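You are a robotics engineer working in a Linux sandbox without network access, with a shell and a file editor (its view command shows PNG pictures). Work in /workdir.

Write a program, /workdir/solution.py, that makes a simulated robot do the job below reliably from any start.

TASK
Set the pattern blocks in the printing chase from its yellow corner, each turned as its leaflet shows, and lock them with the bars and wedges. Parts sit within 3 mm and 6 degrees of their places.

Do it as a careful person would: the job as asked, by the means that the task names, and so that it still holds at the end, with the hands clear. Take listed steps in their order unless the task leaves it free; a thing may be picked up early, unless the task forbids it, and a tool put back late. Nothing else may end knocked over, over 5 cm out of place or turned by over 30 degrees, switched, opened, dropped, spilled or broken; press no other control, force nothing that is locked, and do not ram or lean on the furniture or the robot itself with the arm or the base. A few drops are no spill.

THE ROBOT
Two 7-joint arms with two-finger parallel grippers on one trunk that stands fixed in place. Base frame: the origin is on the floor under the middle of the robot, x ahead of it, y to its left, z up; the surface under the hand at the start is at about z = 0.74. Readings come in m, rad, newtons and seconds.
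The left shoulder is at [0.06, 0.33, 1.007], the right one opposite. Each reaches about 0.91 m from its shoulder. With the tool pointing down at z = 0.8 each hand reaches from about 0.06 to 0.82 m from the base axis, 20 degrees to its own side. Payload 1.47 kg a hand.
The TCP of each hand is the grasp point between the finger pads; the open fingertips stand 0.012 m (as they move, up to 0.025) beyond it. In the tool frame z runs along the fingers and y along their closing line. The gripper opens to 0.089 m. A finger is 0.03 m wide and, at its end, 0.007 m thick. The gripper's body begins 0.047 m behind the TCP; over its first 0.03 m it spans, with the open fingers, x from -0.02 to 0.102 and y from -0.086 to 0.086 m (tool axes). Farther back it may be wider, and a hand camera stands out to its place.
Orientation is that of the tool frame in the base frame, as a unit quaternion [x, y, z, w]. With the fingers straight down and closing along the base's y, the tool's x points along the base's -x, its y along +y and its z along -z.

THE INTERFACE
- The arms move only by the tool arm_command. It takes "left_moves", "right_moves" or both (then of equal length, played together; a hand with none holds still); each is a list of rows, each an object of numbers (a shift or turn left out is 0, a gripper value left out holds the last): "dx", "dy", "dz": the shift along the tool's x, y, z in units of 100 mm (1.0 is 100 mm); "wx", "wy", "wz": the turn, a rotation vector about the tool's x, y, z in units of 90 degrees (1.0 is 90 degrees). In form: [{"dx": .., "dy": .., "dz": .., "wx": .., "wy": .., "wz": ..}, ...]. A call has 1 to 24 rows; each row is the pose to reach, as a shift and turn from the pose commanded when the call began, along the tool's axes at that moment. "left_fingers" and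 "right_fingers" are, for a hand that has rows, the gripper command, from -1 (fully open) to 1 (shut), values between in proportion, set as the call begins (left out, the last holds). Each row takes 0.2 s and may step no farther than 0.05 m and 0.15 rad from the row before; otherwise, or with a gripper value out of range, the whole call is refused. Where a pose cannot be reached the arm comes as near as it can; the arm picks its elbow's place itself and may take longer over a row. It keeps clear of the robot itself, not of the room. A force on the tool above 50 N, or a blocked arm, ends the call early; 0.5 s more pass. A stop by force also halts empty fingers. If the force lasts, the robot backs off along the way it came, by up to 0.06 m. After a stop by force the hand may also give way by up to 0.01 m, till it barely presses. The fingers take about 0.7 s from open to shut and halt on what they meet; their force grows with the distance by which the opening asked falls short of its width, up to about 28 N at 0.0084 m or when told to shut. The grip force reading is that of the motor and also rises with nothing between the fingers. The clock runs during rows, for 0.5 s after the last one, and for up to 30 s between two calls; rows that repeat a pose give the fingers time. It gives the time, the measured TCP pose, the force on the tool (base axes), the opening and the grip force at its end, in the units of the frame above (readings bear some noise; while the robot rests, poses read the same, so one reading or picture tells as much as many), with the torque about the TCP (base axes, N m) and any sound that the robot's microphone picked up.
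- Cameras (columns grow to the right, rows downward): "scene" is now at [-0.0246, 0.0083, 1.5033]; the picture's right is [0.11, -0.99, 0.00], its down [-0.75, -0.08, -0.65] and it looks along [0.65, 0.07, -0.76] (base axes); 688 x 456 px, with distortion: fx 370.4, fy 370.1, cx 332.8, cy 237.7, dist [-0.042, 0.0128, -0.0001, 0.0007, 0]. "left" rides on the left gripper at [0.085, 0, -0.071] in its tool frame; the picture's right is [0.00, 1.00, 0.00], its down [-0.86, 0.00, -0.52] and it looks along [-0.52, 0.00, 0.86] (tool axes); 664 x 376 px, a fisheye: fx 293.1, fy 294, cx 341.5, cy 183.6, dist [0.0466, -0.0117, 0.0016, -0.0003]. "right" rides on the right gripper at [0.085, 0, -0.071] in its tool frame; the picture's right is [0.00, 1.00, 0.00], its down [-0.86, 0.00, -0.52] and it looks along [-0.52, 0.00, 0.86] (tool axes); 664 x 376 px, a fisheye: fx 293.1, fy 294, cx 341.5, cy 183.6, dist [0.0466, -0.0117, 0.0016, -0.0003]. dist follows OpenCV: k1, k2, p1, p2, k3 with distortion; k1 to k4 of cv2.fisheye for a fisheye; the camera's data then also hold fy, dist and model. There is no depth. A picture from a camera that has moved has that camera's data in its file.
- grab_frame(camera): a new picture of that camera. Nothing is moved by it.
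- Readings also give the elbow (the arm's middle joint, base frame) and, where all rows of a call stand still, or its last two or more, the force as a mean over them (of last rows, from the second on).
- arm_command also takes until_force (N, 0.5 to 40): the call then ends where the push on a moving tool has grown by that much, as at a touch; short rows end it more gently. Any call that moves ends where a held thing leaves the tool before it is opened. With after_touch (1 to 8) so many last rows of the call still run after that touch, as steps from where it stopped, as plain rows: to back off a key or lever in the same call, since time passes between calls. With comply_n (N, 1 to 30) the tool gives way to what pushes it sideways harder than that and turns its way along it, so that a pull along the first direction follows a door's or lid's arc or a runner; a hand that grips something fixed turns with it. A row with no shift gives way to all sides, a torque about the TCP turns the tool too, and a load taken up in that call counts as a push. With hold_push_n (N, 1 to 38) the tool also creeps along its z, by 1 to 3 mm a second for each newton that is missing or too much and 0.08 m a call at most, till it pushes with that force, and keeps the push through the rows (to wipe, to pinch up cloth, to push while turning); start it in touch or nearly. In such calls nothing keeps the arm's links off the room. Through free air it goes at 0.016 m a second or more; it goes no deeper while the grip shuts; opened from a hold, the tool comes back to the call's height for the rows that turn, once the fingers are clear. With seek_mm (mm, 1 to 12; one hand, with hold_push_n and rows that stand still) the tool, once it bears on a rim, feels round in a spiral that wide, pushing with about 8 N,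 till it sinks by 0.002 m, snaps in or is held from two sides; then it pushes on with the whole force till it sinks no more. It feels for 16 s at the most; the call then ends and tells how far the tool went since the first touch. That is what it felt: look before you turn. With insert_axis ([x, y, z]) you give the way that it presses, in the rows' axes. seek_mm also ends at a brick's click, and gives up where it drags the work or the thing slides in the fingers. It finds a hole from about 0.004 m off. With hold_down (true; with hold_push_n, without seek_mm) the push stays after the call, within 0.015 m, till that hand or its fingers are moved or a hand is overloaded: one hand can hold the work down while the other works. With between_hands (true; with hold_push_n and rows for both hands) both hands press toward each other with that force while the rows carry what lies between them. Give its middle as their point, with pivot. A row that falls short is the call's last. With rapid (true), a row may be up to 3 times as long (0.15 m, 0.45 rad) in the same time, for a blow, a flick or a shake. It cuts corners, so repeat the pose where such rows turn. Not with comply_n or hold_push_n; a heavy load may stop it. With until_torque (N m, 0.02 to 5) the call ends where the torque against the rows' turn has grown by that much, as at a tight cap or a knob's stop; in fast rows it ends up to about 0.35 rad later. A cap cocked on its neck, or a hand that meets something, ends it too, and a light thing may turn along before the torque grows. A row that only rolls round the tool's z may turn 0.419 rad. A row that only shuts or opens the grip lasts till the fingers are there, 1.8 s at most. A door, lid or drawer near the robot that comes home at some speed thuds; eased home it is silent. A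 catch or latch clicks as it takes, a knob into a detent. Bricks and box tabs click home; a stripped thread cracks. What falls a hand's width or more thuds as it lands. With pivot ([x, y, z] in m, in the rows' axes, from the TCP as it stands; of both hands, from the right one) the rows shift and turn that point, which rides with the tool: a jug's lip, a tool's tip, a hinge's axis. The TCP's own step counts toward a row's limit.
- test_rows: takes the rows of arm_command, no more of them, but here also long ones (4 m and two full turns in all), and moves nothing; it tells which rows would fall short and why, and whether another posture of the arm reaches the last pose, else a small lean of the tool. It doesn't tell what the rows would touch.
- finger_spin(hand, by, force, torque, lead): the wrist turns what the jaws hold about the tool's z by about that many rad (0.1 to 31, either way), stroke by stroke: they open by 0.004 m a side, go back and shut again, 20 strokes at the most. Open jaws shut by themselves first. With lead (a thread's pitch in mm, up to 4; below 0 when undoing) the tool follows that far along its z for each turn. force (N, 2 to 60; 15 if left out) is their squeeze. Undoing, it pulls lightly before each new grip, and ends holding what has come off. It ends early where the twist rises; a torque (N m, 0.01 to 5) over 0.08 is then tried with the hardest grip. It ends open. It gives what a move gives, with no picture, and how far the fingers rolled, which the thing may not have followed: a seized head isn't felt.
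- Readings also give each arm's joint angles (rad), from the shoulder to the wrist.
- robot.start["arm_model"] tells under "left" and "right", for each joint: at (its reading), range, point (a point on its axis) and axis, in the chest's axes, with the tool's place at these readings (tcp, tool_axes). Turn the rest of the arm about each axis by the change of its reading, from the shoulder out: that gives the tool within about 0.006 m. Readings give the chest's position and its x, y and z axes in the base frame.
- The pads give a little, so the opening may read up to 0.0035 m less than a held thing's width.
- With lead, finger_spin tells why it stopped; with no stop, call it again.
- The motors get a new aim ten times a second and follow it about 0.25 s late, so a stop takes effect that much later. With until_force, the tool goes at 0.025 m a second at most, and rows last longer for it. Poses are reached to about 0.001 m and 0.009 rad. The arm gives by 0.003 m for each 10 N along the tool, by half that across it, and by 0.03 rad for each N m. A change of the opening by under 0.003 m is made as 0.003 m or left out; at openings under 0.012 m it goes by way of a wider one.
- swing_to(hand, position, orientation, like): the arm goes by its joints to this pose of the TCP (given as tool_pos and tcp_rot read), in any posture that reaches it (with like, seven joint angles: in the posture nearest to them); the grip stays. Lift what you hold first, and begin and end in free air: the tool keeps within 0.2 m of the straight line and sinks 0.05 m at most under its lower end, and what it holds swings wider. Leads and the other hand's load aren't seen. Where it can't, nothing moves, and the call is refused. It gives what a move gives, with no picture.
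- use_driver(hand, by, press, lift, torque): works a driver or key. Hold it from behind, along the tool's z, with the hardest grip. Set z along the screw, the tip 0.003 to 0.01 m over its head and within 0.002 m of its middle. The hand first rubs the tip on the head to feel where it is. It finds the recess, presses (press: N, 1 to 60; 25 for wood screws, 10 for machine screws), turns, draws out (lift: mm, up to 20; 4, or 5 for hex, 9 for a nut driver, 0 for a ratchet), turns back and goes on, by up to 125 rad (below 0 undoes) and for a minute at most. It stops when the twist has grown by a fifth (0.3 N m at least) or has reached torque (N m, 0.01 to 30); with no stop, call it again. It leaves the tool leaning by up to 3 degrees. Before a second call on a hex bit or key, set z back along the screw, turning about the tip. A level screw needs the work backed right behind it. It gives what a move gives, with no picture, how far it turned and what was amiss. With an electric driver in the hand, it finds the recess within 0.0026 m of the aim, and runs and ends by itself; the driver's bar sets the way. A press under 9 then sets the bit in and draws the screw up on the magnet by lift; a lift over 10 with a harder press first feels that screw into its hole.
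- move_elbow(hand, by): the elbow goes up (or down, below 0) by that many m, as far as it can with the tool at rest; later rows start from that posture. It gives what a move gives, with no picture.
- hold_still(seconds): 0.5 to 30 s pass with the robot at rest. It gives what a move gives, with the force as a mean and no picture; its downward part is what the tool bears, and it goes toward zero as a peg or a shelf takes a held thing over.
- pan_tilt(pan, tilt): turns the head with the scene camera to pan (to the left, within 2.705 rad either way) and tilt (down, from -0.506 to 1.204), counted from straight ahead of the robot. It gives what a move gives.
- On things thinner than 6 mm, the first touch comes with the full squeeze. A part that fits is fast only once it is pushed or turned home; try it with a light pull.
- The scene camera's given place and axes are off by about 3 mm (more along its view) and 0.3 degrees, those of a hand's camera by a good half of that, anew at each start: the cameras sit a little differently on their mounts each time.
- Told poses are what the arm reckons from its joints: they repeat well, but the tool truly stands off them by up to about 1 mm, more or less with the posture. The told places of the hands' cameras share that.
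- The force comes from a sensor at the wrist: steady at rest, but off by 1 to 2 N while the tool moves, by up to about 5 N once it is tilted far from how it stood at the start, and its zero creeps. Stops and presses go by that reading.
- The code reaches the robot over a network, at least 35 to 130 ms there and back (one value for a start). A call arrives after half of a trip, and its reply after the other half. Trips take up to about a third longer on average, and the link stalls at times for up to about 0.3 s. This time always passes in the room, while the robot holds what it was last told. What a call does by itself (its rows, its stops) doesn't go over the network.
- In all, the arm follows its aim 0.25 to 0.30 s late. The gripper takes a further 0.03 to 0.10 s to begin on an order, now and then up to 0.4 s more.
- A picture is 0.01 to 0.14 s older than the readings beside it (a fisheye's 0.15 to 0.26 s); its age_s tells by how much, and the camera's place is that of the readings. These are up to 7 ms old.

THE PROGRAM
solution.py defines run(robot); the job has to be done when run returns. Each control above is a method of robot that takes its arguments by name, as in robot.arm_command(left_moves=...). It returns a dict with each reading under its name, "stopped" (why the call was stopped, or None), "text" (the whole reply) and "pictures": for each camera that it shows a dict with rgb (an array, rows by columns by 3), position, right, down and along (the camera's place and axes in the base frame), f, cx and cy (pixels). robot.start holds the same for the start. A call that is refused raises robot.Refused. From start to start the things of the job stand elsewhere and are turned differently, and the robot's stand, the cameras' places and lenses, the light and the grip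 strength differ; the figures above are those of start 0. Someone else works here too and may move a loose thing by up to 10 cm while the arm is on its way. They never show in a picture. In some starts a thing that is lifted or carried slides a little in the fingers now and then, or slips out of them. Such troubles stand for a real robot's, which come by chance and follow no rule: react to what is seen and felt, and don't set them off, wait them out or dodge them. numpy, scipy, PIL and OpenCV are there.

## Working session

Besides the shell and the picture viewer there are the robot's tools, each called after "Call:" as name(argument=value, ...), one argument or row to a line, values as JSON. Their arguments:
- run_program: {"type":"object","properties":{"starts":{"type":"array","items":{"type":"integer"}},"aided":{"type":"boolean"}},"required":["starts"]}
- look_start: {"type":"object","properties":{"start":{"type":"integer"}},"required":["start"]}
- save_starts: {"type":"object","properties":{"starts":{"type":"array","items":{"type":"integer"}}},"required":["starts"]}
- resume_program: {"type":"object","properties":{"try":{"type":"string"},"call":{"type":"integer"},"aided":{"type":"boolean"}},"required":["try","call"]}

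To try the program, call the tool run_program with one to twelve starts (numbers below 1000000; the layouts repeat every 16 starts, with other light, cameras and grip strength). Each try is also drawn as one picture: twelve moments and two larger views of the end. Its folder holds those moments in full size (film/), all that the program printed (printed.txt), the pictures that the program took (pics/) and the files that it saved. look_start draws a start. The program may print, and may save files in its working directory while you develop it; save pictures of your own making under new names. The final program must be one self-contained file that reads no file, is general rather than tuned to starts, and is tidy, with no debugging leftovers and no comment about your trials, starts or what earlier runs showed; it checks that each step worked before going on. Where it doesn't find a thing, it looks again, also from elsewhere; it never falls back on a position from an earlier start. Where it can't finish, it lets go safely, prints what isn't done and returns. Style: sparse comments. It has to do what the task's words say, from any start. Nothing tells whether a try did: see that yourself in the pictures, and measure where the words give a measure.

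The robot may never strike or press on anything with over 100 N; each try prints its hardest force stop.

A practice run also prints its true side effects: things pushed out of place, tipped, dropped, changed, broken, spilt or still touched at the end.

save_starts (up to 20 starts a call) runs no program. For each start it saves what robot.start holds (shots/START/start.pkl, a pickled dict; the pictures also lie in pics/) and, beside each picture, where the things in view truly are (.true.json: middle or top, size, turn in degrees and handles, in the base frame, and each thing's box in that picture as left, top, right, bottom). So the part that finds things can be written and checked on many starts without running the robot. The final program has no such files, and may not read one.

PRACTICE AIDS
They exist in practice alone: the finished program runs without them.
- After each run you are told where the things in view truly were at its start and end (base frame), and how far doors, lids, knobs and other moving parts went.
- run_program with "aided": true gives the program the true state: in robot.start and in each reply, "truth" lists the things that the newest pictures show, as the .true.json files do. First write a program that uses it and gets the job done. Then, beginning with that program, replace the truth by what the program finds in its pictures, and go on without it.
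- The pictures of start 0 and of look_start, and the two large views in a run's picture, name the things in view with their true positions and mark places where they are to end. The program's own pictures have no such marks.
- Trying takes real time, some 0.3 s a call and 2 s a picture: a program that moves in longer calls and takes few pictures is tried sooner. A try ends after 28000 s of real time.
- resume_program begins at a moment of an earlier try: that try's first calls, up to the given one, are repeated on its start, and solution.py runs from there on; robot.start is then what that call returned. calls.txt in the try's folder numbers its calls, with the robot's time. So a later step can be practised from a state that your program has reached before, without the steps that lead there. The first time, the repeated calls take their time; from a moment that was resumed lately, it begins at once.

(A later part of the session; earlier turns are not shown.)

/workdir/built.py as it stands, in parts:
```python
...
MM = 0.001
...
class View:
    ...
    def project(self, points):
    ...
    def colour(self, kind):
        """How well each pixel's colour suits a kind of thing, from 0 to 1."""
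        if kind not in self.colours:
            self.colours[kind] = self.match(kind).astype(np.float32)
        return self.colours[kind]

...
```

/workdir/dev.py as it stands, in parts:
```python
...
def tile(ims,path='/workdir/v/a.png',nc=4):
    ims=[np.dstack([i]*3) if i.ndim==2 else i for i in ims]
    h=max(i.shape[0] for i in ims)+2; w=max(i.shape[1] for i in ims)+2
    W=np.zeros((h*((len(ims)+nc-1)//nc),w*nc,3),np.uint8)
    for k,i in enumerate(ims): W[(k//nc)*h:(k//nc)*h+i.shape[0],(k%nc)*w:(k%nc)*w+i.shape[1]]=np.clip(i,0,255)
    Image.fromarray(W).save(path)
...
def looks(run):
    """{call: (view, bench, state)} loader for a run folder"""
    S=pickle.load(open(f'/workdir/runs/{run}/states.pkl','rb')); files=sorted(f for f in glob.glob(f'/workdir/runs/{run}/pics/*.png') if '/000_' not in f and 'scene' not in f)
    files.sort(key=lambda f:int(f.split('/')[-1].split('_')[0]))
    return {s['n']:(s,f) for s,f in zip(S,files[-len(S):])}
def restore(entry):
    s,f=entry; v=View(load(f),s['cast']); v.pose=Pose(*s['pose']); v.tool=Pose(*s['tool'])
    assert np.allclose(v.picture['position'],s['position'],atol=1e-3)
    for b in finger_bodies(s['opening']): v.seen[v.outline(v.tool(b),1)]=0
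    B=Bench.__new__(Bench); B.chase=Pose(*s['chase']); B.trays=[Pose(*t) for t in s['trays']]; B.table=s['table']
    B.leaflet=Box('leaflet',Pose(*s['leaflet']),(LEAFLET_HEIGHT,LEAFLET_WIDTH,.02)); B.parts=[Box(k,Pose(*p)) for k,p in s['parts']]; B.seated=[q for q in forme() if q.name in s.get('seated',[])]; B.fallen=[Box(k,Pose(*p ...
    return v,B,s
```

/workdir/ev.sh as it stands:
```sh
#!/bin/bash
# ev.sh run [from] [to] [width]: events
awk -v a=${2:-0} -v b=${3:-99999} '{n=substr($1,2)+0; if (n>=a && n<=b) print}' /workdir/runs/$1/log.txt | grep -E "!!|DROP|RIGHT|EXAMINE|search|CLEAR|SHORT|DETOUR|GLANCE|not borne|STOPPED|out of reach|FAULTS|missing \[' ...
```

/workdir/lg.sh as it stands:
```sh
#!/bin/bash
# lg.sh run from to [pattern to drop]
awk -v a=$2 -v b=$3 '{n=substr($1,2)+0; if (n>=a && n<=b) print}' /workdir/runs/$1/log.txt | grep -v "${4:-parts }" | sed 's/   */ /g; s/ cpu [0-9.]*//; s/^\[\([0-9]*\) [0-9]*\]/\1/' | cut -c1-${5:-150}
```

Call:
run_program(
  starts=[58,60,61,62,63,64,65,66,67,68,69,70],
  aided=true,
)

```text
start 58: the program ran to its end; ended at 1395 s after 769 calls; force stops 0; side effects: none; picture: runs/019_start58/film.png
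truly, at the start (base frame, m): printing chase middle [0.639, 0.06, 0.75], turned -97.0 degrees; leaf block middle [0.582, 0.487, 0.754], turned -89.0 degrees; point block middle [0.646, -0.19, 0.76], turned -88.0 degrees; point block middle [0.574, -0.192, 0.76], turned 5.0 degrees; leaf block middle [0.652, 0.316, 0.76], turned -175.0 degrees; point block middle [0.644, -0.124, 0.76], turned 177.0 degrees; ring block middle [0.652, 0.382, 0.76], turned 176.0 degrees; ring block middle [0.579, 0.316, 0.76], turned 95.0 degrees; point block middle [0.575, -0.258, 0.76], turned -174.0 degrees; point block middle [0.725, 0.25, 0.76], turned -92.0 degrees; ring block middle [0.714, -0.151, 0.76], turned 97.0 degrees; ring block middle [0.648, -0.256, 0.76], turned 179.0 degrees; point block middle [0.725, 0.316, 0.76], turned 91.0 degrees; leaf block middle [0.567, 0.377, 0.76], turned -137.0 degrees; point block middle [0.579, 0.25, 0.76], turned 86.0 degrees; point block middle [0.709, -0.243, 0.76], turned -3.0 degrees
truly, at the end (base frame, m): printing chase middle [0.639, 0.06, 0.75], turned -97.0 degrees; leaf block middle [0.601, 0.03, 0.762], turned 173.0 degrees; point block middle [0.637, 0.026, 0.762], turned -97.0 degrees; point block middle [0.713, 0.053, 0.762], turned -7.0 degrees; leaf block middle [0.721, 0.125, 0.762], turned -7.0 degrees; point block middle [0.717, 0.089, 0.762], turned -97.0 degrees; ring block middle [0.677, 0.058, 0.762], turned -97.0 degrees; ring block middle [0.681, 0.093, 0.762], turned -7.0 degrees; point block middle [0.673, 0.022, 0.762], turned 173.0 degrees; point block middle [0.61, 0.102, 0.762], turned 173.0 degrees; ring block middle [0.645, 0.098, 0.762], turned 83.0 degrees; ring block middle [0.641, 0.062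, 0.762], turned 173.0 degrees; point block middle [0.605, 0.066, 0.762], turned 83.0 degrees; leaf block middle [0.614, 0.138, 0.762], turned 83.0 degrees; point block middle [0.685, 0.129, 0.762], turned 83.0 degrees; point block middle [0.65, 0.133, 0.762], turned -7.0 degrees
 hand could not reach
[512 934] !! Trouble in move the left hand could not reach
[516 937] !! Trouble in move the left hand could not reach
[518 938] !! Trouble in move the left hand could not reach
[611 1102] !! Trouble in put a part slipped out of the fingers
[660 1184] !! Trouble in put a part slipped out of the fingers
[726 1315] !! Trouble in move the left hand was stopped on its way
[726 1315] !! Trouble in put a part slipped out of the fingers
[766 1388] FAULTS []
[768 1395] END real 2352

start 60: the program ran to its end; ended at 1264 s after 701 calls; force stops 0; side effects: none; picture: runs/019_start60/film.png
truly, at the start (base frame, m): printing chase middle [0.645, 0.125, 0.75], turned 3.0 degrees; leaf block middle [0.696, 0.314, 0.76], turned -172.0 degrees; point block middle [0.694, -0.153, 0.76], turned -92.0 degrees; point block middle [0.622, -0.15, 0.76], turned 1.0 degrees; leaf block middle [0.691, 0.379, 0.76], turned -171.0 degrees; point block middle [0.697, -0.087, 0.76], turned 173.0 degrees; ring block middle [0.687, 0.445, 0.76], turned 180.0 degrees; ring block middle [0.607, 0.368, 0.76], turned 156.0 degrees; point block middle [0.619, -0.216, 0.76], turned -178.0 degrees; point block middle [0.768, 0.319, 0.76], turned -88.0 degrees; ring block middle [0.77, -0.09, 0.76], turned -92.0 degrees; ring block middle [0.715, -0.219, 0.76], turned -13.0 degrees; point block middle [0.764, 0.384, 0.76], turned 95.0 degrees; leaf block middle [0.614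, 0.44, 0.76], turned 2.0 degrees; point block middle [0.624, 0.309, 0.76], turned 90.0 degrees; point block middle [0.767, -0.156, 0.76], turned 84.0 degrees
truly, at the end (base frame, m): printing chase middle [0.645, 0.125, 0.75], turned 3.0 degrees; leaf block middle [0.674, 0.201, 0.762], turned 3.0 degrees; point block middle [0.608, 0.089, 0.762], turned -87.0 degrees; point block middle [0.678, 0.129, 0.762], turned 3.0 degrees; leaf block middle [0.68, 0.093, 0.762], turned -87.0 degrees; point block middle [0.57, 0.124, 0.762], turned 93.0 degrees; ring block middle [0.606, 0.125, 0.762], turned -177.0 degrees; ring block middle [0.604, 0.161, 0.762], turned 93.0 degrees; point block middle [0.568, 0.16, 0.762], turned -177.0 degrees; point block middle [0.676, 0.165, 0.762], turned -87.0 degrees; ring block middle [0.642, 0.127, 0.762], turned -87.0 degrees; ring block middle [0.64, 0.163, 0.762], turned 3.0 degrees; point block middle [0.638, 0.199, 0.762], turned 93.0 degrees; leaf block middle [0.567, 0.195, 0.762], turned 93.0 degrees; point block middle [0.602, 0.197, 0.762], turned 3.0 degrees; point block middle [0.644, 0.091, 0.762], turned -177.0 degrees
fingers
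[450 788] !! Trouble in move the left hand was stopped on its way
[450 788] !! Trouble in put a part slipped out of the fingers
[501 876] !! Trouble in put a part slipped out of the fingers
[549 953] !! Trouble in move the left hand was stopped on its way
[549 953] !! Trouble in put a part slipped out of the fingers
[565 989] !! Trouble in move the left hand was stopped on its way
[657 1182] !! Trouble in put a part slipped out of the fingers
[697 1255] FAULTS []
[700 1264] END real 2182

start 61: the program ran to its end; ended at 1335 s after 723 calls; force stops 0; side effects: none; picture: runs/019_start61/film.png
truly, at the start (base frame, m): printing chase middle [0.593, 0.053, 0.75], turned 87.0 degrees; leaf block middle [0.652, 0.25, 0.76], turned -176.0 degrees; point block middle [0.65, -0.205, 0.76], turned -92.0 degrees; point block middle [0.577, -0.202, 0.76], turned 1.0 degrees; leaf block middle [0.652, 0.316, 0.76], turned -175.0 degrees; point block middle [0.653, -0.139, 0.76], turned 173.0 degrees; ring block middle [0.652, 0.382, 0.76], turned 176.0 degrees; ring block middle [0.579, 0.316, 0.76], turned 95.0 degrees; point block middle [0.575, -0.268, 0.76], turned -178.0 degrees; point block middle [0.725, 0.25, 0.76], turned -92.0 degrees; ring block middle [0.725, -0.142, 0.76], turned -92.0 degrees; ring block middle [0.647, -0.271, 0.76], turned 175.0 degrees; point block middle [0.729, 0.329, 0.76], turned 26.0 degrees; leaf block middle [0.579, 0.382, 0.76], turned -2.0 degrees; point block middle [0.579, 0.25, 0.76], turned 86.0 degrees; point block middle [0.725, -0.218, 0.76], turned 95.0 degrees
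truly, at the end (base frame, m): printing chase middle [0.593, 0.053, 0.75], turned 87.0 degrees; leaf block middle [0.52, 0.09, 0.762], turned 87.0 degrees; point block middle [0.587, -0.021, 0.762], turned 177.0 degrees; point block middle [0.625, 0.013, 0.762], turned -3.0 degrees; leaf block middle [0.628, 0.085, 0.762], turned -3.0 degrees; point block middle [0.517, 0.018, 0.762], turned 87.0 degrees; ring block middle [0.589, 0.015, 0.762], turned -93.0 degrees; ring block middle [0.554, 0.053, 0.762], turned 87.0 degrees; point block middle [0.518, 0.054, 0.762], turned 177.0 degrees; point block middle [0.551, -0.019, 0.762], turned -93.0 degrees; ring block middle [0.59, 0.051, 0.762], turned -3.0 degrees; ring block middle [0.553, 0.017, 0.762], turned 177.0 degrees; point block middle [0.626, 0.049, 0.762], turned -93.0 degrees; leaf block middle [0.623, -0.022, 0.762], turned -93.0 degrees; point block middle [0.556, 0.089, 0.762], turned -3.0 degrees; point block middle [0.592, 0.087, 0.762], turned 87.0 degrees
[31 64] !! Trouble in put a part slipped out of the fingers
[72 132] !! Trouble in put a part slipped out of the fingers
[138 253] !! Trouble in put a part slipped out of the fingers
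[309 552] !! Trouble in put a part slipped out of the fingers
[509 908] !! Trouble in take a bar does not lie as it did
[529 935] !! Trouble in put a part slipped out of the fingers
[634 1127] !! Trouble in put a part slipped out of the fingers
[720 1328] FAULTS []
[722 1335] END real 2285

start 62: the program ran to its end; ended at 1184 s after 672 calls; force stops 0; side effects: none; picture: runs/019_start62/film.png
truly, at the start (base frame, m): printing chase middle [0.601, 0.071, 0.75], turned -92.0 degrees; leaf block middle [0.652, 0.25, 0.76], turned -176.0 degrees; point block middle [0.652, -0.196, 0.76], turned -89.0 degrees; point block middle [0.579, -0.196, 0.76], turned 3.0 degrees; leaf block middle [0.652, 0.316, 0.76], turned -175.0 degrees; point block middle [0.652, -0.13, 0.76], turned 176.0 degrees; ring block middle [0.652, 0.382, 0.76], turned 176.0 degrees; ring block middle [0.579, 0.316, 0.76], turned 95.0 degrees; point block middle [0.589, -0.262, 0.76], turned 175.0 degrees; point block middle [0.725, 0.25, 0.76], turned -92.0 degrees; ring block middle [0.725, -0.13, 0.76], turned -90.0 degrees; ring block middle [0.652, -0.262, 0.76], turned 178.0 degrees; point block middle [0.725, 0.316, 0.76], turned 91.0 degrees; leaf block middle [0.579, 0.382, 0.76], turned -2.0 degrees; point block middle [0.579, 0.25, 0.76], turned 86.0 degrees; point block middle [0.714, -0.197, 0.76], turned 15.0 degrees
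truly, at the end (base frame, m): printing chase middle [0.601, 0.071, 0.75], turned -92.0 degrees; leaf block middle [0.674, 0.035, 0.762], turned -92.0 degrees; point block middle [0.602, 0.037, 0.762], turned -92.0 degrees; point block middle [0.605, 0.145, 0.762], turned -2.0 degrees; leaf block middle [0.569, 0.146, 0.762], turned 88.0 degrees; point block middle [0.568, 0.11, 0.762], turned 178.0 degrees; ring block middle [0.639, 0.072, 0.762], turned -92.0 degrees; ring block middle [0.64, 0.108, 0.762], turned -2.0 degrees; point block middle [0.638, 0.036, 0.762], turned 178.0 degrees; point block middle [0.676, 0.107, 0.762], turned -92.0 degrees; ring block middle [0.603, 0.073, 0.762], turned 178.0 degrees; ring block middle [0.604, 0.109, 0.762], turned 88.0 degrees; point block middle [0.641, 0.144, 0.762], turned 88.0 degrees; leaf block middle [0.677, 0.143, 0.762], turned -2.0 degrees; point block middle [0.675, 0.071, 0.762], turned -2.0 degrees; point block middle [0.567, 0.074, 0.762], turned 88.0 degrees
[50 96] !! Trouble in put a part slipped out of the fingers
[115 202] !! Trouble in put a part slipped out of the fingers
[179 318] !! Trouble in put a part slipped out of the fingers
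[390 679] !! Trouble in grasp the fingers missed a point
[410 714] !! Trouble in put a part slipped out of the fingers
[528 926] !! Trouble in put a part slipped out of the fingers
[629 1105] !! Trouble in put a part slipped out of the fingers
[669 1175] FAULTS []
[671 1184] END real 2067

start 63: the program ran to its end; ended at 1416 s after 772 calls; force stops 0; side effects: none; picture: runs/019_start63/film.png
truly, at the start (base frame, m): printing chase middle [0.676, 0.006, 0.75], turned -98.0 degrees; leaf block middle [0.604, 0.436, 0.754], turned 110.0 degrees; point block middle [0.702, -0.246, 0.76], turned -89.0 degrees; point block middle [0.629, -0.246, 0.76], turned 3.0 degrees; leaf block middle [0.719, 0.268, 0.76], turned -100.0 degrees; point block middle [0.702, -0.18, 0.76], turned 176.0 degrees; ring block middle [0.736, 0.323, 0.76], turned -81.0 degrees; ring block middle [0.629, 0.266, 0.76], turned 95.0 degrees; point block middle [0.629, -0.312, 0.76], turned -176.0 degrees; point block middle [0.714, 0.206, 0.76], turned -26.0 degrees; ring block middle [0.775, -0.18, 0.76], turned -90.0 degrees; ring block middle [0.702, -0.312, 0.76], turned 178.0 degrees; point block middle [0.775, 0.266, 0.76], turned 91.0 degrees; leaf block middle [0.629, 0.332, 0.76], turned -2.0 degrees; point block middle [0.629, 0.2, 0.76], turned 86.0 degrees; point block middle [0.779, -0.284, 0.76], turned -42.0 degrees
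truly, at the end (base frame, m): printing chase middle [0.676, 0.006, 0.75], turned -98.0 degrees; leaf block middle [0.76, 0.069, 0.762], turned -8.0 degrees; point block middle [0.673, -0.028, 0.762], turned -98.0 degrees; point block middle [0.688, 0.079, 0.762], turned -8.0 degrees; leaf block middle [0.637, -0.023, 0.762], turned 172.0 degrees; point block middle [0.709, -0.033, 0.762], turned 172.0 degrees; ring block middle [0.719, 0.038, 0.762], turned -8.0 degrees; ring block middle [0.683, 0.044, 0.762], turned 82.0 degrees; point block middle [0.648, 0.049, 0.762], turned 172.0 degrees; point block middle [0.755, 0.033, 0.762], turned -98.0 degrees; ring block middle [0.714, 0.003, 0.762], turned -98.0 degrees; ring block middle [0.678, 0.008, 0.762], turned 172.0 degrees; point block middle [0.643, 0.013, 0.762], turned 82.0 degrees; leaf block middle [0.653, 0.084, 0.762], turned 82.0 degrees; point block middle [0.724, 0.074, 0.762], turned 82.0 degrees; point block middle [0.749, -0.002, 0.762], turned -8.0 degrees
t of the fingers
[151 273] !! Trouble in put a part slipped out of the fingers
[278 493] !! Trouble in put a part slipped out of the fingers
[323 569] !! Trouble in put a part slipped out of the fingers
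[388 701] !! Trouble in put a part slipped out of the fingers
[591 1068] !! Trouble in put a part slipped out of the fingers
[642 1150] !! Trouble in put a part slipped out of the fingers
[740 1355] !! Trouble in lay the wedge met something on its way
[769 1407] FAULTS []
[771 1416] END real 2499

start 64: the program ran to its end; ended at 1269 s after 692 calls; force stops 0; side effects: none; picture: runs/019_start64/film.png
truly, at the start (base frame, m): printing chase middle [0.614, 0.005, 0.75], turned -179.0 degrees; leaf block middle [0.652, 0.2, 0.76], turned -176.0 degrees; point block middle [0.652, -0.246, 0.76], turned -89.0 degrees; point block middle [0.579, -0.246, 0.76], turned 3.0 degrees; leaf block middle [0.652, 0.266, 0.76], turned -175.0 degrees; point block middle [0.652, -0.18, 0.76], turned 176.0 degrees; ring block middle [0.567, 0.334, 0.76], turned 34.0 degrees; ring block middle [0.579, 0.266, 0.76], turned 95.0 degrees; point block middle [0.579, -0.312, 0.76], turned -176.0 degrees; point block middle [0.725, 0.2, 0.76], turned -92.0 degrees; ring block middle [0.725, -0.18, 0.76], turned -90.0 degrees; ring block middle [0.652, -0.312, 0.76], turned 178.0 degrees; point block middle [0.743, 0.35, 0.76], turned 106.0 degrees; leaf block middle [0.623, 0.437, 0.754], turned 93.0 degrees; point block middle [0.579, 0.2, 0.76], turned 86.0 degrees; point block middle [0.73, -0.262, 0.76], turned 16.0 degrees
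truly, at the end (base frame, m): printing chase middle [0.614, 0.005, 0.75], turned -179.0 degrees; leaf block middle [0.579, 0.038, 0.762], turned 91.0 degrees; point block middle [0.618, -0.069, 0.762], turned -89.0 degrees; point block middle [0.689, -0.032, 0.762], turned 1.0 degrees; leaf block middle [0.582, -0.07, 0.762], turned -179.0 degrees; point block middle [0.654, -0.069, 0.762], turned -179.0 degrees; ring block middle [0.652, 0.003, 0.762], turned 1.0 degrees; ring block middle [0.616, 0.003, 0.762], turned 91.0 degrees; point block middle [0.688, 0.004, 0.762], turned -89.0 degrees; point block middle [0.58, 0.002, 0.762], turned -179.0 degrees; ring block middle [0.653, -0.033, 0.762], turned -89.0 degrees; ring block middle [0.617, -0.033, 0.762], turned -179.0 degrees; point block middle [0.651, 0.039, 0.762], turned 91.0 degrees; leaf block middle [0.687, 0.04, 0.762], turned 1.0 degrees; point block middle [0.581, -0.034, 0.762], turned 91.0 degrees; point block middle [0.615, 0.038, 0.762], turned 1.0 degrees
[219 381] !! Trouble in put a part slipped out of the fingers
[304 520] !! Trouble in put a part slipped out of the fingers
[341 584] !! Trouble in put a part slipped out of the fingers
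[384 662] !! Trouble in put a part slipped out of the fingers
[483 834] !! Trouble in put a part slipped out of the fingers
[557 956] !! Trouble in move the right hand was stopped on its way
[557 956] !! Trouble in put a part slipped out of the fingers
[690 1262] FAULTS []
[691 1268] END real 2343

start 65: the program ran to its end; ended at 1289 s after 706 calls; force stops 0; side effects: none; picture: runs/019_start65/film.png
truly, at the start (base frame, m): printing chase middle [0.604, 0.065, 0.75], turned 166.0 degrees; leaf block middle [0.652, 0.25, 0.76], turned -176.0 degrees; point block middle [0.646, -0.182, 0.76], turned 3.0 degrees; point block middle [0.579, -0.196, 0.76], turned 3.0 degrees; leaf block middle [0.652, 0.316, 0.76], turned -175.0 degrees; point block middle [0.652, -0.13, 0.76], turned 176.0 degrees; ring block middle [0.652, 0.382, 0.76], turned 176.0 degrees; ring block middle [0.579, 0.316, 0.76], turned 95.0 degrees; point block middle [0.579, -0.262, 0.76], turned -176.0 degrees; point block middle [0.725, 0.25, 0.76], turned -92.0 degrees; ring block middle [0.725, -0.13, 0.76], turned -90.0 degrees; ring block middle [0.652, -0.262, 0.76], turned 178.0 degrees; point block middle [0.725, 0.316, 0.76], turned 91.0 degrees; leaf block middle [0.591, 0.487, 0.754], turned 71.0 degrees; point block middle [0.579, 0.25, 0.76], turned 86.0 degrees; point block middle [0.742, -0.212, 0.76], turned 111.0 degrees
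truly, at the end (base frame, m): printing chase middle [0.604, 0.065, 0.75], turned 166.0 degrees; leaf block middle [0.553, 0.002, 0.762], turned 166.0 degrees; point block middle [0.649, 0.089, 0.762], turned 76.0 degrees; point block middle [0.666, 0.01, 0.762], turned -14.0 degrees; leaf block middle [0.684, 0.08, 0.762], turned -14.0 degrees; point block middle [0.622, -0.016, 0.762], turned 166.0 degrees; ring block middle [0.596, 0.028, 0.762], turned 166.0 degrees; ring block middle [0.64, 0.054, 0.762], turned -14.0 degrees; point block middle [0.675, 0.045, 0.762], turned -104.0 degrees; point block middle [0.587, -0.007, 0.762], turned -104.0 degrees; ring block middle [0.631, 0.019, 0.762], turned -104.0 degrees; ring block middle [0.605, 0.063, 0.762], turned 76.0 degrees; point block middle [0.57, 0.072, 0.762], turned 166.0 degrees; leaf block middle [0.579, 0.106, 0.762], turned 76.0 degrees; point block middle [0.561, 0.037, 0.762], turned 76.0 degrees; point block middle [0.614, 0.097, 0.762], turned -14.0 degrees
[26 57] !! Trouble in grasp the fingers met something beside a leaf
[63 120] !! Trouble in put a part slipped out of the fingers
[118 218] !! Trouble in put a part slipped out of the fingers
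[304 545] !! Trouble in put a part slipped out of the fingers
[408 740] !! Trouble in put a part slipped out of the fingers
[559 1014] !! Trouble in put a part slipped out of the fingers
[611 1103] !! Trouble in put a part slipped out of the fingers
[703 1280] FAULTS []
[705 1289] END real 2193

start 66: the program ran to its end; ended at 1457 s after 808 calls; force stops 0; side effects: none; picture: runs/019_start66/film.png
truly, at the start (base frame, m): printing chase middle [0.66, 0.051, 0.75], turned -178.0 degrees; leaf block middle [0.652, 0.25, 0.76], turned -176.0 degrees; point block middle [0.652, -0.196, 0.76], turned -89.0 degrees; point block middle [0.579, -0.196, 0.76], turned 3.0 degrees; leaf block middle [0.652, 0.316, 0.76], turned -175.0 degrees; point block middle [0.652, -0.13, 0.76], turned 176.0 degrees; ring block middle [0.675, 0.375, 0.76], turned -152.0 degrees; ring block middle [0.579, 0.316, 0.76], turned 95.0 degrees; point block middle [0.579, -0.262, 0.76], turned -176.0 degrees; point block middle [0.725, 0.25, 0.76], turned -92.0 degrees; ring block middle [0.725, -0.13, 0.76], turned -90.0 degrees; ring block middle [0.652, -0.262, 0.76], turned 178.0 degrees; point block middle [0.738, 0.334, 0.76], turned -105.0 degrees; leaf block middle [0.691, 0.486, 0.754], turned 104.0 degrees; point block middle [0.579, 0.25, 0.76], turned 86.0 degrees; point block middle [0.748, -0.215, 0.76], turned -178.0 degrees
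truly, at the end (base frame, m): printing chase middle [0.66, 0.051, 0.75], turned -178.0 degrees; leaf block middle [0.625, 0.083, 0.762], turned 92.0 degrees; point block middle [0.664, -0.024, 0.762], turned -88.0 degrees; point block middle [0.735, 0.014, 0.762], turned 2.0 degrees; leaf block middle [0.628, -0.024, 0.762], turned -178.0 degrees; point block middle [0.626, 0.047, 0.762], turned -178.0 degrees; ring block middle [0.662, 0.048, 0.762], turned 92.0 degrees; ring block middle [0.698, 0.049, 0.762], turned 2.0 degrees; point block middle [0.7, -0.023, 0.762], turned -178.0 degrees; point block middle [0.734, 0.05, 0.762], turned -88.0 degrees; ring block middle [0.699, 0.013, 0.762], turned -88.0 degrees; ring block middle [0.663, 0.012, 0.762], turned -178.0 degrees; point block middle [0.697, 0.085, 0.762], turned 92.0 degrees; leaf block middle [0.733, 0.086, 0.762], turned 2.0 degrees; point block middle [0.627, 0.012, 0.762], turned 92.0 degrees; point block middle [0.661, 0.084, 0.762], turned 2.0 degrees
e fingers
[177 324] !! Trouble in move the left hand was stopped on its way
[177 324] !! Trouble in put a part slipped out of the fingers
[251 448] !! Trouble in put a part slipped out of the fingers
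[431 769] !! Trouble in put a part slipped out of the fingers
[593 1057] !! Trouble in put a part slipped out of the fingers
[705 1250] !! Trouble in put a part slipped out of the fingers
[721 1276] !! Trouble in move the left hand was stopped on its way
[805 1450] FAULTS []
[807 1457] END real 2553

start 67: the program ran to its end; ended at 1462 s after 795 calls; force stops 0; side effects: none; picture: runs/019_start67/film.png
truly, at the start (base frame, m): printing chase middle [0.705, 0.021, 0.75], turned -92.0 degrees; leaf block middle [0.702, 0.2, 0.76], turned -176.0 degrees; point block middle [0.702, -0.246, 0.76], turned -89.0 degrees; point block middle [0.629, -0.246, 0.76], turned 3.0 degrees; leaf block middle [0.656, 0.436, 0.754], turned -174.0 degrees; point block middle [0.702, -0.18, 0.76], turned 176.0 degrees; ring block middle [0.754, 0.332, 0.76], turned -169.0 degrees; ring block middle [0.629, 0.266, 0.76], turned 95.0 degrees; point block middle [0.629, -0.312, 0.76], turned -176.0 degrees; point block middle [0.775, 0.2, 0.76], turned -92.0 degrees; ring block middle [0.775, -0.18, 0.76], turned -90.0 degrees; ring block middle [0.702, -0.312, 0.76], turned 178.0 degrees; point block middle [0.775, 0.266, 0.76], turned 91.0 degrees; leaf block middle [0.629, 0.332, 0.76], turned -2.0 degrees; point block middle [0.629, 0.2, 0.76], turned 86.0 degrees; point block middle [0.775, -0.246, 0.76], turned 87.0 degrees
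truly, at the end (base frame, m): printing chase middle [0.705, 0.021, 0.75], turned -92.0 degrees; leaf block middle [0.673, 0.096, 0.762], turned 88.0 degrees; point block middle [0.706, -0.013, 0.762], turned -92.0 degrees; point block middle [0.779, 0.02, 0.762], turned -2.0 degrees; leaf block middle [0.67, -0.012, 0.762], turned 178.0 degrees; point block middle [0.742, -0.015, 0.762], turned 178.0 degrees; ring block middle [0.707, 0.023, 0.762], turned 178.0 degrees; ring block middle [0.744, 0.057, 0.762], turned -2.0 degrees; point block middle [0.672, 0.06, 0.762], turned 178.0 degrees; point block middle [0.78, 0.056, 0.762], turned -92.0 degrees; ring block middle [0.708, 0.059, 0.762], turned 88.0 degrees; ring block middle [0.743, 0.021, 0.762], turned -92.0 degrees; point block middle [0.709, 0.095, 0.762], turned -2.0 degrees; leaf block middle [0.781, 0.092, 0.762], turned -2.0 degrees; point block middle [0.745, 0.093, 0.762], turned 88.0 degrees; point block middle [0.671, 0.024, 0.762], turned 88.0 degrees
[33 69] !! Trouble in put a part slipped out of the fingers
[248 478] !! Trouble in put a part slipped out of the fingers
[286 567] !! Trouble in grasp the fingers missed a ring
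[442 842] !! Trouble in put a part slipped out of the fingers
[575 1080] !! Trouble in put a part slipped out of the fingers
[642 1203] !! Trouble in put a part slipped out of the fingers
[752 1384] !! Trouble in put a part slipped out of the fingers
[792 1453] FAULTS []
[794 1462] END real 2472

start 68: the program ran to its end; ended at 1818 s after 940 calls; force stops 0; side effects: none; picture: runs/019_start68/film.png
truly, at the start (base frame, m): printing chase middle [0.603, -0.038, 0.75], turned 167.0 degrees; leaf block middle [0.652, 0.15, 0.76], turned -176.0 degrees; point block middle [0.645, -0.316, 0.76], turned -92.0 degrees; point block middle [0.572, -0.312, 0.76], turned 0.0 degrees; leaf block middle [0.652, 0.216, 0.76], turned -175.0 degrees; point block middle [0.648, -0.25, 0.76], turned 173.0 degrees; ring block middle [0.652, 0.282, 0.76], turned 176.0 degrees; ring block middle [0.579, 0.216, 0.76], turned 95.0 degrees; point block middle [0.569, -0.378, 0.76], turned -179.0 degrees; point block middle [0.725, 0.15, 0.76], turned -92.0 degrees; ring block middle [0.721, -0.254, 0.76], turned -93.0 degrees; ring block middle [0.641, -0.382, 0.76], turned 175.0 degrees; point block middle [0.725, 0.216, 0.76], turned 91.0 degrees; leaf block middle [0.579, 0.282, 0.76], turned -2.0 degrees; point block middle [0.579, 0.15, 0.76], turned 86.0 degrees; point block middle [0.717, -0.32, 0.76], turned 84.0 degrees
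truly, at the end (base frame, m): printing chase middle [0.603, -0.038, 0.75], turned 167.0 degrees; leaf block middle [0.578, 0.003, 0.762], turned 77.0 degrees; point block middle [0.667, -0.091, 0.762], turned -13.0 degrees; point block middle [0.589, -0.11, 0.762], turned -103.0 degrees; leaf block middle [0.554, -0.102, 0.762], turned 167.0 degrees; point block middle [0.624, -0.118, 0.762], turned 167.0 degrees; ring block middle [0.597, -0.075, 0.762], turned 167.0 degrees; ring block middle [0.64, -0.048, 0.762], turned -13.0 degrees; point block middle [0.675, -0.056, 0.762], turned -103.0 degrees; point block middle [0.613, -0.005, 0.762], turned -13.0 degrees; ring block middle [0.632, -0.083, 0.762], turned -103.0 degrees; ring block middle [0.605, -0.04, 0.762], turned 77.0 degrees; point block middle [0.57, -0.032, 0.762], turned 167.0 degrees; leaf block middle [0.683, -0.021, 0.762], turned -13.0 degrees; point block middle [0.562, -0.067, 0.762], turned 77.0 degrees; point block middle [0.648, -0.013, 0.762], turned 77.0 degrees
Stopped: a wedge does not lie as it did
Not done: the second wedge is not seen to be in its place
! Trouble in take a wedge does not lie as it did
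[799 1504] !! Trouble in take a wedge does not lie as it did
[823 1558] !! Trouble in take a wedge does not lie as it did
[848 1613] !! Trouble in take a wedge does not lie as it did
[870 1663] !! Trouble in take a wedge does not lie as it did
[892 1710] !! Trouble in take a wedge does not lie as it did
[915 1759] !! Trouble in take a wedge does not lie as it did
[938 1813] !! Trouble in take a wedge does not lie as it did
[939 1818] END real 3179

start 69: the program ran to its end; ended at 1620 s after 885 calls; force stops 0; side effects: none; picture: runs/019_start69/film.png
truly, at the start (base frame, m): printing chase middle [0.622, 0.056, 0.75], turned -89.0 degrees; leaf block middle [0.65, 0.49, 0.754], turned -149.0 degrees; point block middle [0.718, -0.268, 0.76], turned -177.0 degrees; point block middle [0.626, -0.187, 0.76], turned 136.0 degrees; leaf block middle [0.643, 0.271, 0.76], turned 45.0 degrees; point block middle [0.652, -0.13, 0.76], turned 176.0 degrees; ring block middle [0.646, 0.386, 0.76], turned 177.0 degrees; ring block middle [0.575, 0.318, 0.76], turned 96.0 degrees; point block middle [0.566, -0.228, 0.76], turned 7.0 degrees; point block middle [0.721, 0.255, 0.76], turned -91.0 degrees; ring block middle [0.725, -0.13, 0.76], turned -90.0 degrees; ring block middle [0.652, -0.262, 0.76], turned 178.0 degrees; point block middle [0.72, 0.321, 0.76], turned 93.0 degrees; leaf block middle [0.573, 0.384, 0.76], turned -1.0 degrees; point block middle [0.576, 0.252, 0.76], turned 87.0 degrees; point block middle [0.725, -0.196, 0.76], turned 87.0 degrees
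truly, at the end (base frame, m): printing chase middle [0.622, 0.056, 0.75], turned -89.0 degrees; leaf block middle [0.589, 0.022, 0.762], turned -179.0 degrees; point block middle [0.588, 0.094, 0.762], turned -179.0 degrees; point block middle [0.588, 0.058, 0.762], turned 91.0 degrees; leaf block middle [0.587, 0.13, 0.762], turned 91.0 degrees; point block middle [0.661, 0.023, 0.762], turned -179.0 degrees; ring block middle [0.624, 0.059, 0.762], turned -179.0 degrees; ring block middle [0.624, 0.095, 0.762], turned 91.0 degrees; point block middle [0.625, 0.023, 0.762], turned -89.0 degrees; point block middle [0.696, 0.096, 0.762], turned -89.0 degrees; ring block middle [0.66, 0.095, 0.762], turned 1.0 degrees; ring block middle [0.66, 0.059, 0.762], turned -89.0 degrees; point block middle [0.659, 0.131, 0.762], turned 91.0 degrees; leaf block middle [0.695, 0.132, 0.762], turned 1.0 degrees; point block middle [0.696, 0.06, 0.762], turned 1.0 degrees; point block middle [0.623, 0.131, 0.762], turned 1.0 degrees
gers
[566 1042] !! Trouble in move the left hand was stopped on its way
[566 1042] !! Trouble in put a part slipped out of the fingers
[633 1158] !! Trouble in put a part slipped out of the fingers
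[767 1391] !! Trouble in put a part slipped out of the fingers
[817 1493] !! Trouble in lay the wedge met something on its way
[824 1503] !! Trouble in lay the wedge met something on its way
[824 1503] !! Trouble in put the wedge does not go into its place
[882 1613] FAULTS []
[884 1620] END real 2750

start 70: the program ran to its end; ended at 1305 s after 714 calls; force stops 0; side effects: none; picture: runs/019_start70/film.png
truly, at the start (base frame, m): printing chase middle [0.677, 0.012, 0.75], turned -77.0 degrees; leaf block middle [0.702, 0.2, 0.76], turned -176.0 degrees; point block middle [0.706, -0.233, 0.76], turned -78.0 degrees; point block middle [0.629, -0.246, 0.76], turned 3.0 degrees; leaf block middle [0.702, 0.266, 0.76], turned -175.0 degrees; point block middle [0.702, -0.18, 0.76], turned 176.0 degrees; ring block middle [0.693, 0.364, 0.76], turned 141.0 degrees; ring block middle [0.629, 0.266, 0.76], turned 95.0 degrees; point block middle [0.629, -0.312, 0.76], turned -176.0 degrees; point block middle [0.794, 0.202, 0.76], turned 180.0 degrees; ring block middle [0.775, -0.18, 0.76], turned -90.0 degrees; ring block middle [0.702, -0.312, 0.76], turned 178.0 degrees; point block middle [0.775, 0.266, 0.76], turned 91.0 degrees; leaf block middle [0.62, 0.371, 0.76], turned -82.0 degrees; point block middle [0.629, 0.2, 0.76], turned 86.0 degrees; point block middle [0.775, -0.246, 0.76], turned 87.0 degrees
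truly, at the end (base frame, m): printing chase middle [0.677, 0.012, 0.75], turned -77.0 degrees; leaf block middle [0.652, -0.029, 0.762], turned -167.0 degrees; point block middle [0.663, 0.085, 0.762], turned 13.0 degrees; point block middle [0.749, 0.03, 0.762], turned 13.0 degrees; leaf block middle [0.628, 0.077, 0.762], turned 103.0 degrees; point block middle [0.687, -0.021, 0.762], turned -77.0 degrees; ring block middle [0.671, 0.049, 0.762], turned 103.0 degrees; ring block middle [0.706, 0.057, 0.762], turned 13.0 degrees; point block middle [0.722, -0.013, 0.762], turned -167.0 degrees; point block middle [0.636, 0.041, 0.762], turned -167.0 degrees; ring block middle [0.714, 0.022, 0.762], turned -77.0 degrees; ring block middle [0.679, 0.014, 0.762], turned -167.0 degrees; point block middle [0.644, 0.006, 0.762], turned 103.0 degrees; leaf block middle [0.733, 0.1, 0.762], turned 13.0 degrees; point block middle [0.741, 0.065, 0.762], turned -77.0 degrees; point block middle [0.698, 0.092, 0.762], turned 103.0 degrees
[92 173] !! Trouble in put a part slipped out of the fingers
[199 374] !! Trouble in put a part slipped out of the fingers
[286 532] !! Trouble in put a part slipped out of the fingers
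[428 785] !! Trouble in put a part slipped out of the fingers
[571 1041] !! Trouble in put a part slipped out of the fingers
[645 1176] !! Trouble in put a part slipped out of the fingers
[712 1298] FAULTS []
[713 1304] END real 2189
```

```bash
cd /workdir; ./ev.sh 019_start68 560 830 170 | head -40; echo; ./lg.sh 019_start68 775 802 "zzz" 170 | head -40
```

```text
616 DROP wedge (673.8,-118.7,800.5)
618 !! put a part slipped out of the fingers
619 EXAMINE (678.0,-122.2,825.7)
628 search 1.41 wedge (754.9,-116.5,752.0) up (0.00,-0.00,-1.00)
628 RIGHT wedge right -1.4 w17 m2.0 up -1.00->-1.00 h16 t15 r0 -> h-0 t15 r0 (450.0,0.0,764.0)
642 EXAMINE (450.0,0.0,752.0)
650 search 1.42 wedge (449.5,-0.4,752.0) up (0.00,0.00,-1.00)
650 RIGHT wedge right 3.6 w17 m1.1 up -1.00->0.00 h-0 t60 r-0 -> h45 t-30 r-0 (458.5,8.5,760.0)
665 EXAMINE (450.0,0.0,760.0)
673 search 0.85 wedge (449.0,0.2,760.0) up (-0.67,-0.74,0.00)
673 examined: missing ['wedge']
673 GLANCE (450.0,0.0,760.0) ['wedge']
675 GLANCE (410.0,0.0,740.0) ['wedge']
677 GLANCE (580.0,0.0,740.0) ['wedge']
679 GLANCE (410.0,170.0,740.0) ['wedge']
684 !! take a wedge does not lie as it did
685 EXAMINE (447.4,0.3,822.1)
694 search 0.80 wedge (449.1,0.5,760.0) up (-0.74,-0.68,0.00)
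694 not borne out wedge (447.6,1.2,752.0) up (0.00,0.00,1.00)
694 search 0.76 wedge (448.1,0.7,760.0) up (-0.74,-0.67,0.00)
694 examined: missing ['wedge']
694 GLANCE (447.4,0.3,822.1) ['wedge']
696 GLANCE (410.0,0.0,740.0) ['wedge']
698 GLANCE (580.0,0.0,740.0) ['wedge']
700 GLANCE (410.0,170.0,740.0) ['wedge']
706 !! take a wedge does not lie as it did
707 EXAMINE (448.7,2.3,822.9)
717 search 0.86 wedge (448.8,1.2,760.0) up (-0.69,-0.73,0.00)
717 not borne out wedge (448.1,1.9,752.0) up (0.00,0.00,1.00)
717 search 0.81 wedge (449.0,1.3,760.0) up (-0.72,-0.69,0.00)
717 examined: missing ['wedge']
717 GLANCE (448.7,2.3,822.9) ['wedge']
719 GLANCE (410.0,0.0,740.0) ['wedge']
721 GLANCE (580.0,0.0,740.0) ['wedge']
723 GLANCE (410.0,170.0,740.0) ['wedge']
730 !! take a wedge does not lie as it did
731 EXAMINE (447.8,-0.5,823.0)
740 search 0.87 wedge (449.7,0.4,760.0) up (-0.73,-0.68,0.00)
740 not borne out wedge (447.9,3.0,752.0) up (0.00,0.00,1.00)
740 search 0.86 wedge (448.8,0.1,760.0) up (-0.72,-0.70,0.00)

775 parts 48422 sure 11
775 same None
775 !! Trouble in take a wedge does not lie as it did
775 RECOVER at (448.0,5.6,843.5) None
776 EXAMINE (449.6,-4.2,826.2)
786 parts 48422 sure 0
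786 parts 48422 sure 1
786 parts 48422 sure 11
786 parts 48422 sure 3
786 search 0.94 wedge (449.2,0.2,760.0) up (-0.73,-0.68,0.00)
786 not borne out wedge (448.3,0.8,752.0) up (0.00,0.00,1.00)
786 search 0.90 wedge (448.9,0.1,760.0) up (-0.75,-0.67,0.00)
786 examined: missing ['wedge'] fallen []
786 GLANCE (449.6,-4.2,826.2) ['wedge']
788 parts 48421 sure 0
788 GLANCE (410.0,0.0,740.0) ['wedge']
791 parts 48421 sure 0
791 GLANCE (580.0,0.0,740.0) ['wedge']
793 parts 48421 sure 1
793 GLANCE (410.0,-170.0,740.0) ['wedge']
796 parts 48422 sure 0
796 PLAN second wedge right direct score 3.20 of 1 (446.1,0.8,740.0)y72.0 head 72 tilt 20
799 parts 48422 sure 6
799 same None
799 !! Trouble in take a wedge does not lie as it did
799 RECOVER at (445.0,-3.2,842.8) None
800 EXAMINE (447.3,3.3,824.0)
```

```bash
cd /workdir && ./ev.sh 019_start58 440 560 200 | head -40; echo;  ./lg.sh 019_start63 728 750 | head -40; echo; ./lg.sh 019_start69 800 830 | head -50
```

```text
479 DROP point (665.2,204.9,798.9)
481 !! put a part slipped out of the fingers
482 EXAMINE (665.2,202.0,827.2)
491 search 1.58 point (665.8,181.2,758.0) up (-0.10,-1.00,0.00) true-est (-0.8,-0.2,0.0)
491 RIGHT point left 9.3 w36 m1.3 up 0.00->1.00 h-96 t-30 r-0 -> h-0 t60 r0 (450.0,0.0,740.0)
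501 . arm_command ["left hand out of reach, approached as far as the arm can: row 4 (row 4: the arm would meet the robot's body; short by 0.006 m and "]
501 !! feel the left hand could not reach
511 EXAMINE (437.3,0.4,770.2)
512 . arm_command ['left hand out of reach, approached as far as the arm can: row 7 (row 7: joint 1, 6 at its end (1 is at the shoulder); short by 0.0']
512 !! move the left hand could not reach
516 . arm_command ['left hand out of reach, approached as far as the arm can: row 4 (row 4: joint 1, 6 at its end (1 is at the shoulder); short by 0.0']
516 !! move the left hand could not reach
518 . arm_command ['left hand out of reach, approached as far as the arm can: row 1 (row 1: joint 1, 6 at its end (1 is at the shoulder); short by 0.0']
518 !! move the left hand could not reach
519 search 1.58 point (451.5,0.4,754.0) up (0.00,0.00,1.00) true-est (-1.5,-0.4,0.0)
520 SHORT left (588.3,67.7,840.2) head -96 lean 20 t: row 4, 5 (row 4: joint 7 at its end (1 is at the shoulder); short by 0.074 m and 0.454 rad; 
521 SHORT left (445.3,-5.7,840.2) head 46 lean 20 t: row 1, 2, 3, 4, 5 (row 1: joint 1, 6 at its end (1 is at the shoulder); short by 0.044 m and
522 SHORT left (588.4,68.7,840.4) head -96 lean 38 t: row 4, 5 (row 4: joint 7 at its end (1 is at the shoulder); short by 0.072 m and 0.436 rad; 

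729 same (1.1,1.2,0.0) -0.2
731 feel l g4 short 0.0 err (0.5,0.0,-0.8) F (0.3,-0.3,0.0) op 25.6 
732 fingers 0 -> 16.8 F (0.0,-0.1,0.5)
735 grip wedge shift (-0.3,0.0,-0.2) turn (-0.0,0.5,0.0) fit (0.88,0.90)
735 chase True (676.4,5.5,739.3)y-98.1 moved (0.9,-0.8,0.2) fit (0.83,0.65)
737 feel l g4 short 0.0 err (0.3,-0.3,-0.0) F (0.5,-0.4,-1.2) op 16.8 
738 feel l g2.5 short 1.8 err (-1.5,-0.5,0.8) F (-0.3,-0.3,-1.5) op 16.8 STOP
739 feel l g5 short 0.0 err (-1.1,1.0,-0.5) F (-0.4,-0.3,-1.3) op 16.8 
740 feel l g2.5 short 6.2 err (-0.1,6.2,-0.2) F (-1.2,-0.8,-1.7) op 16.8 STOP
740 !! Trouble in lay the wedge met something on its way
743 grip wedge shift (0.1,-0.0,-0.4) turn (0.0,-0.3,-0.0) fit (0.89,0.91)
743 chase True (676.3,5.2,739.4)y-98.2 moved (-0.1,-0.2,0.0) fit (0.87,0.67)
745 feel l g4 short 0.0 err (0.4,-0.1,0.4) F (0.0,-0.5,-1.0) op 16.8 
746 feel l g2.5 short 2.0 err (-1.9,-0.2,-0.1) F (-0.5,-0.4,-0.8) op 16.8 STOP
747 feel l g5 short 0.0 err (-0.0,0.7,0.2) F (0.0,-0.4,-1.2) op 16.8 
748 feel l g2.5 short 4.0 err (0.4,4.0,0.1) F (-0.3,0.7,-0.5) op 16.8 STOP
749 feel l g7 short 0.0 err (0.0,-0.0,0.6) F (-0.3,2.6,0.0) op 16.8 
750 fingers 22 -> 21.6 F (-0.1,-0.3,-0.1)

804 search 1.99 wedge (449.0,-2.5,752.0) up (0.00,0.00,1.00)
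804 examined: missing [] fallen []
804 PLAN second wedge left direct score 3.76 of 1 (449.8,-3.1,740.0)y-2.3 head -2 tilt 10
807 same (0.0,0.6,0.0) -0.5
809 feel l g4 short 0.0 err (-0.3,-0.4,0.5) F (0.1,0.5,1.0) op 26.4 
810 fingers 0 -> 16.8 F (0.2,0.7,1.1)
813 grip wedge shift (-0.6,0.1,0.7) turn (0.0,0.8,0.0) fit (0.99,0.99)
813 chase True (621.4,56.8,740.3)y-89.0 moved (-0.3,0.4,0.4) fit (0.80,0.70)
815 feel l g4 short 0.0 err (-0.4,-0.4,0.9) F (0.0,0.7,-0.6) op 16.8 
816 feel l g2.5 short 0.0 err (-0.7,-1.0,0.5) F (-0.1,0.2,-0.6) op 16.8 
817 feel l g5 short 4.8 err (-1.0,-0.7,4.7) F (-0.1,0.4,-1.0) op 16.8 STOP
817 !! Trouble in lay the wedge met something on its way
820 grip wedge shift (-0.1,0.1,0.2) turn (-0.0,0.0,-0.0) fit (1.00,1.00)
820 chase True (621.6,56.8,739.8)y-89.0 moved (0.1,0.0,-0.4) fit (0.82,0.71)
822 feel l g4 short 0.0 err (0.2,-1.0,-0.1) F (0.1,0.2,-0.6) op 16.8 
823 feel l g2.5 short 0.0 err (-0.7,-0.5,-0.2) F (-1.1,0.0,-0.3) op 16.8 
824 feel l g5 short 5.3 err (-0.2,-0.2,5.3) F (-1.5,0.2,0.4) op 16.8 STOP
824 !! Trouble in lay the wedge met something on its way
824 !! Trouble in put the wedge does not go into its place
824 RECOVER at (538.0,77.4,809.3) wedge
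830 feel l g3 short 6.0 err (0.4,-0.6,5.9) F (-0.1,0.4,1.1) op 16.8 STOP
```

```bash
cd /workdir && cat > t46.py <<'EOF'
from dev import *
run,n=sys.argv[1],int(sys.argv[2]); c=np.array(list(map(float,sys.argv[3].split(','))))*MM
L=looks(run); ns=[k for k in sorted(L) if k<=n][-4:]; ims=[]; cs=[]
for k in ns:
    v,B,s=restore(L[k]); x,y=v.project(c).astype(int); x=np.clip(x,70,594); y=np.clip(y,70,306)
    ims.append(cv2.resize(v.raw[y-70:y+70,x-70:x+70],None,fx=2,fy=2,interpolation=cv2.INTER_CUBIC))
    cs.append(cv2.resize(255*(v.colour('wedge')*v.seen)[y-70:y+70,x-70:x+70],None,fx=2,fy=2))
tile(ims+cs)
EOF
python3 t46.py 019_start68 673 449,0,760
```

```text
(no output)
```

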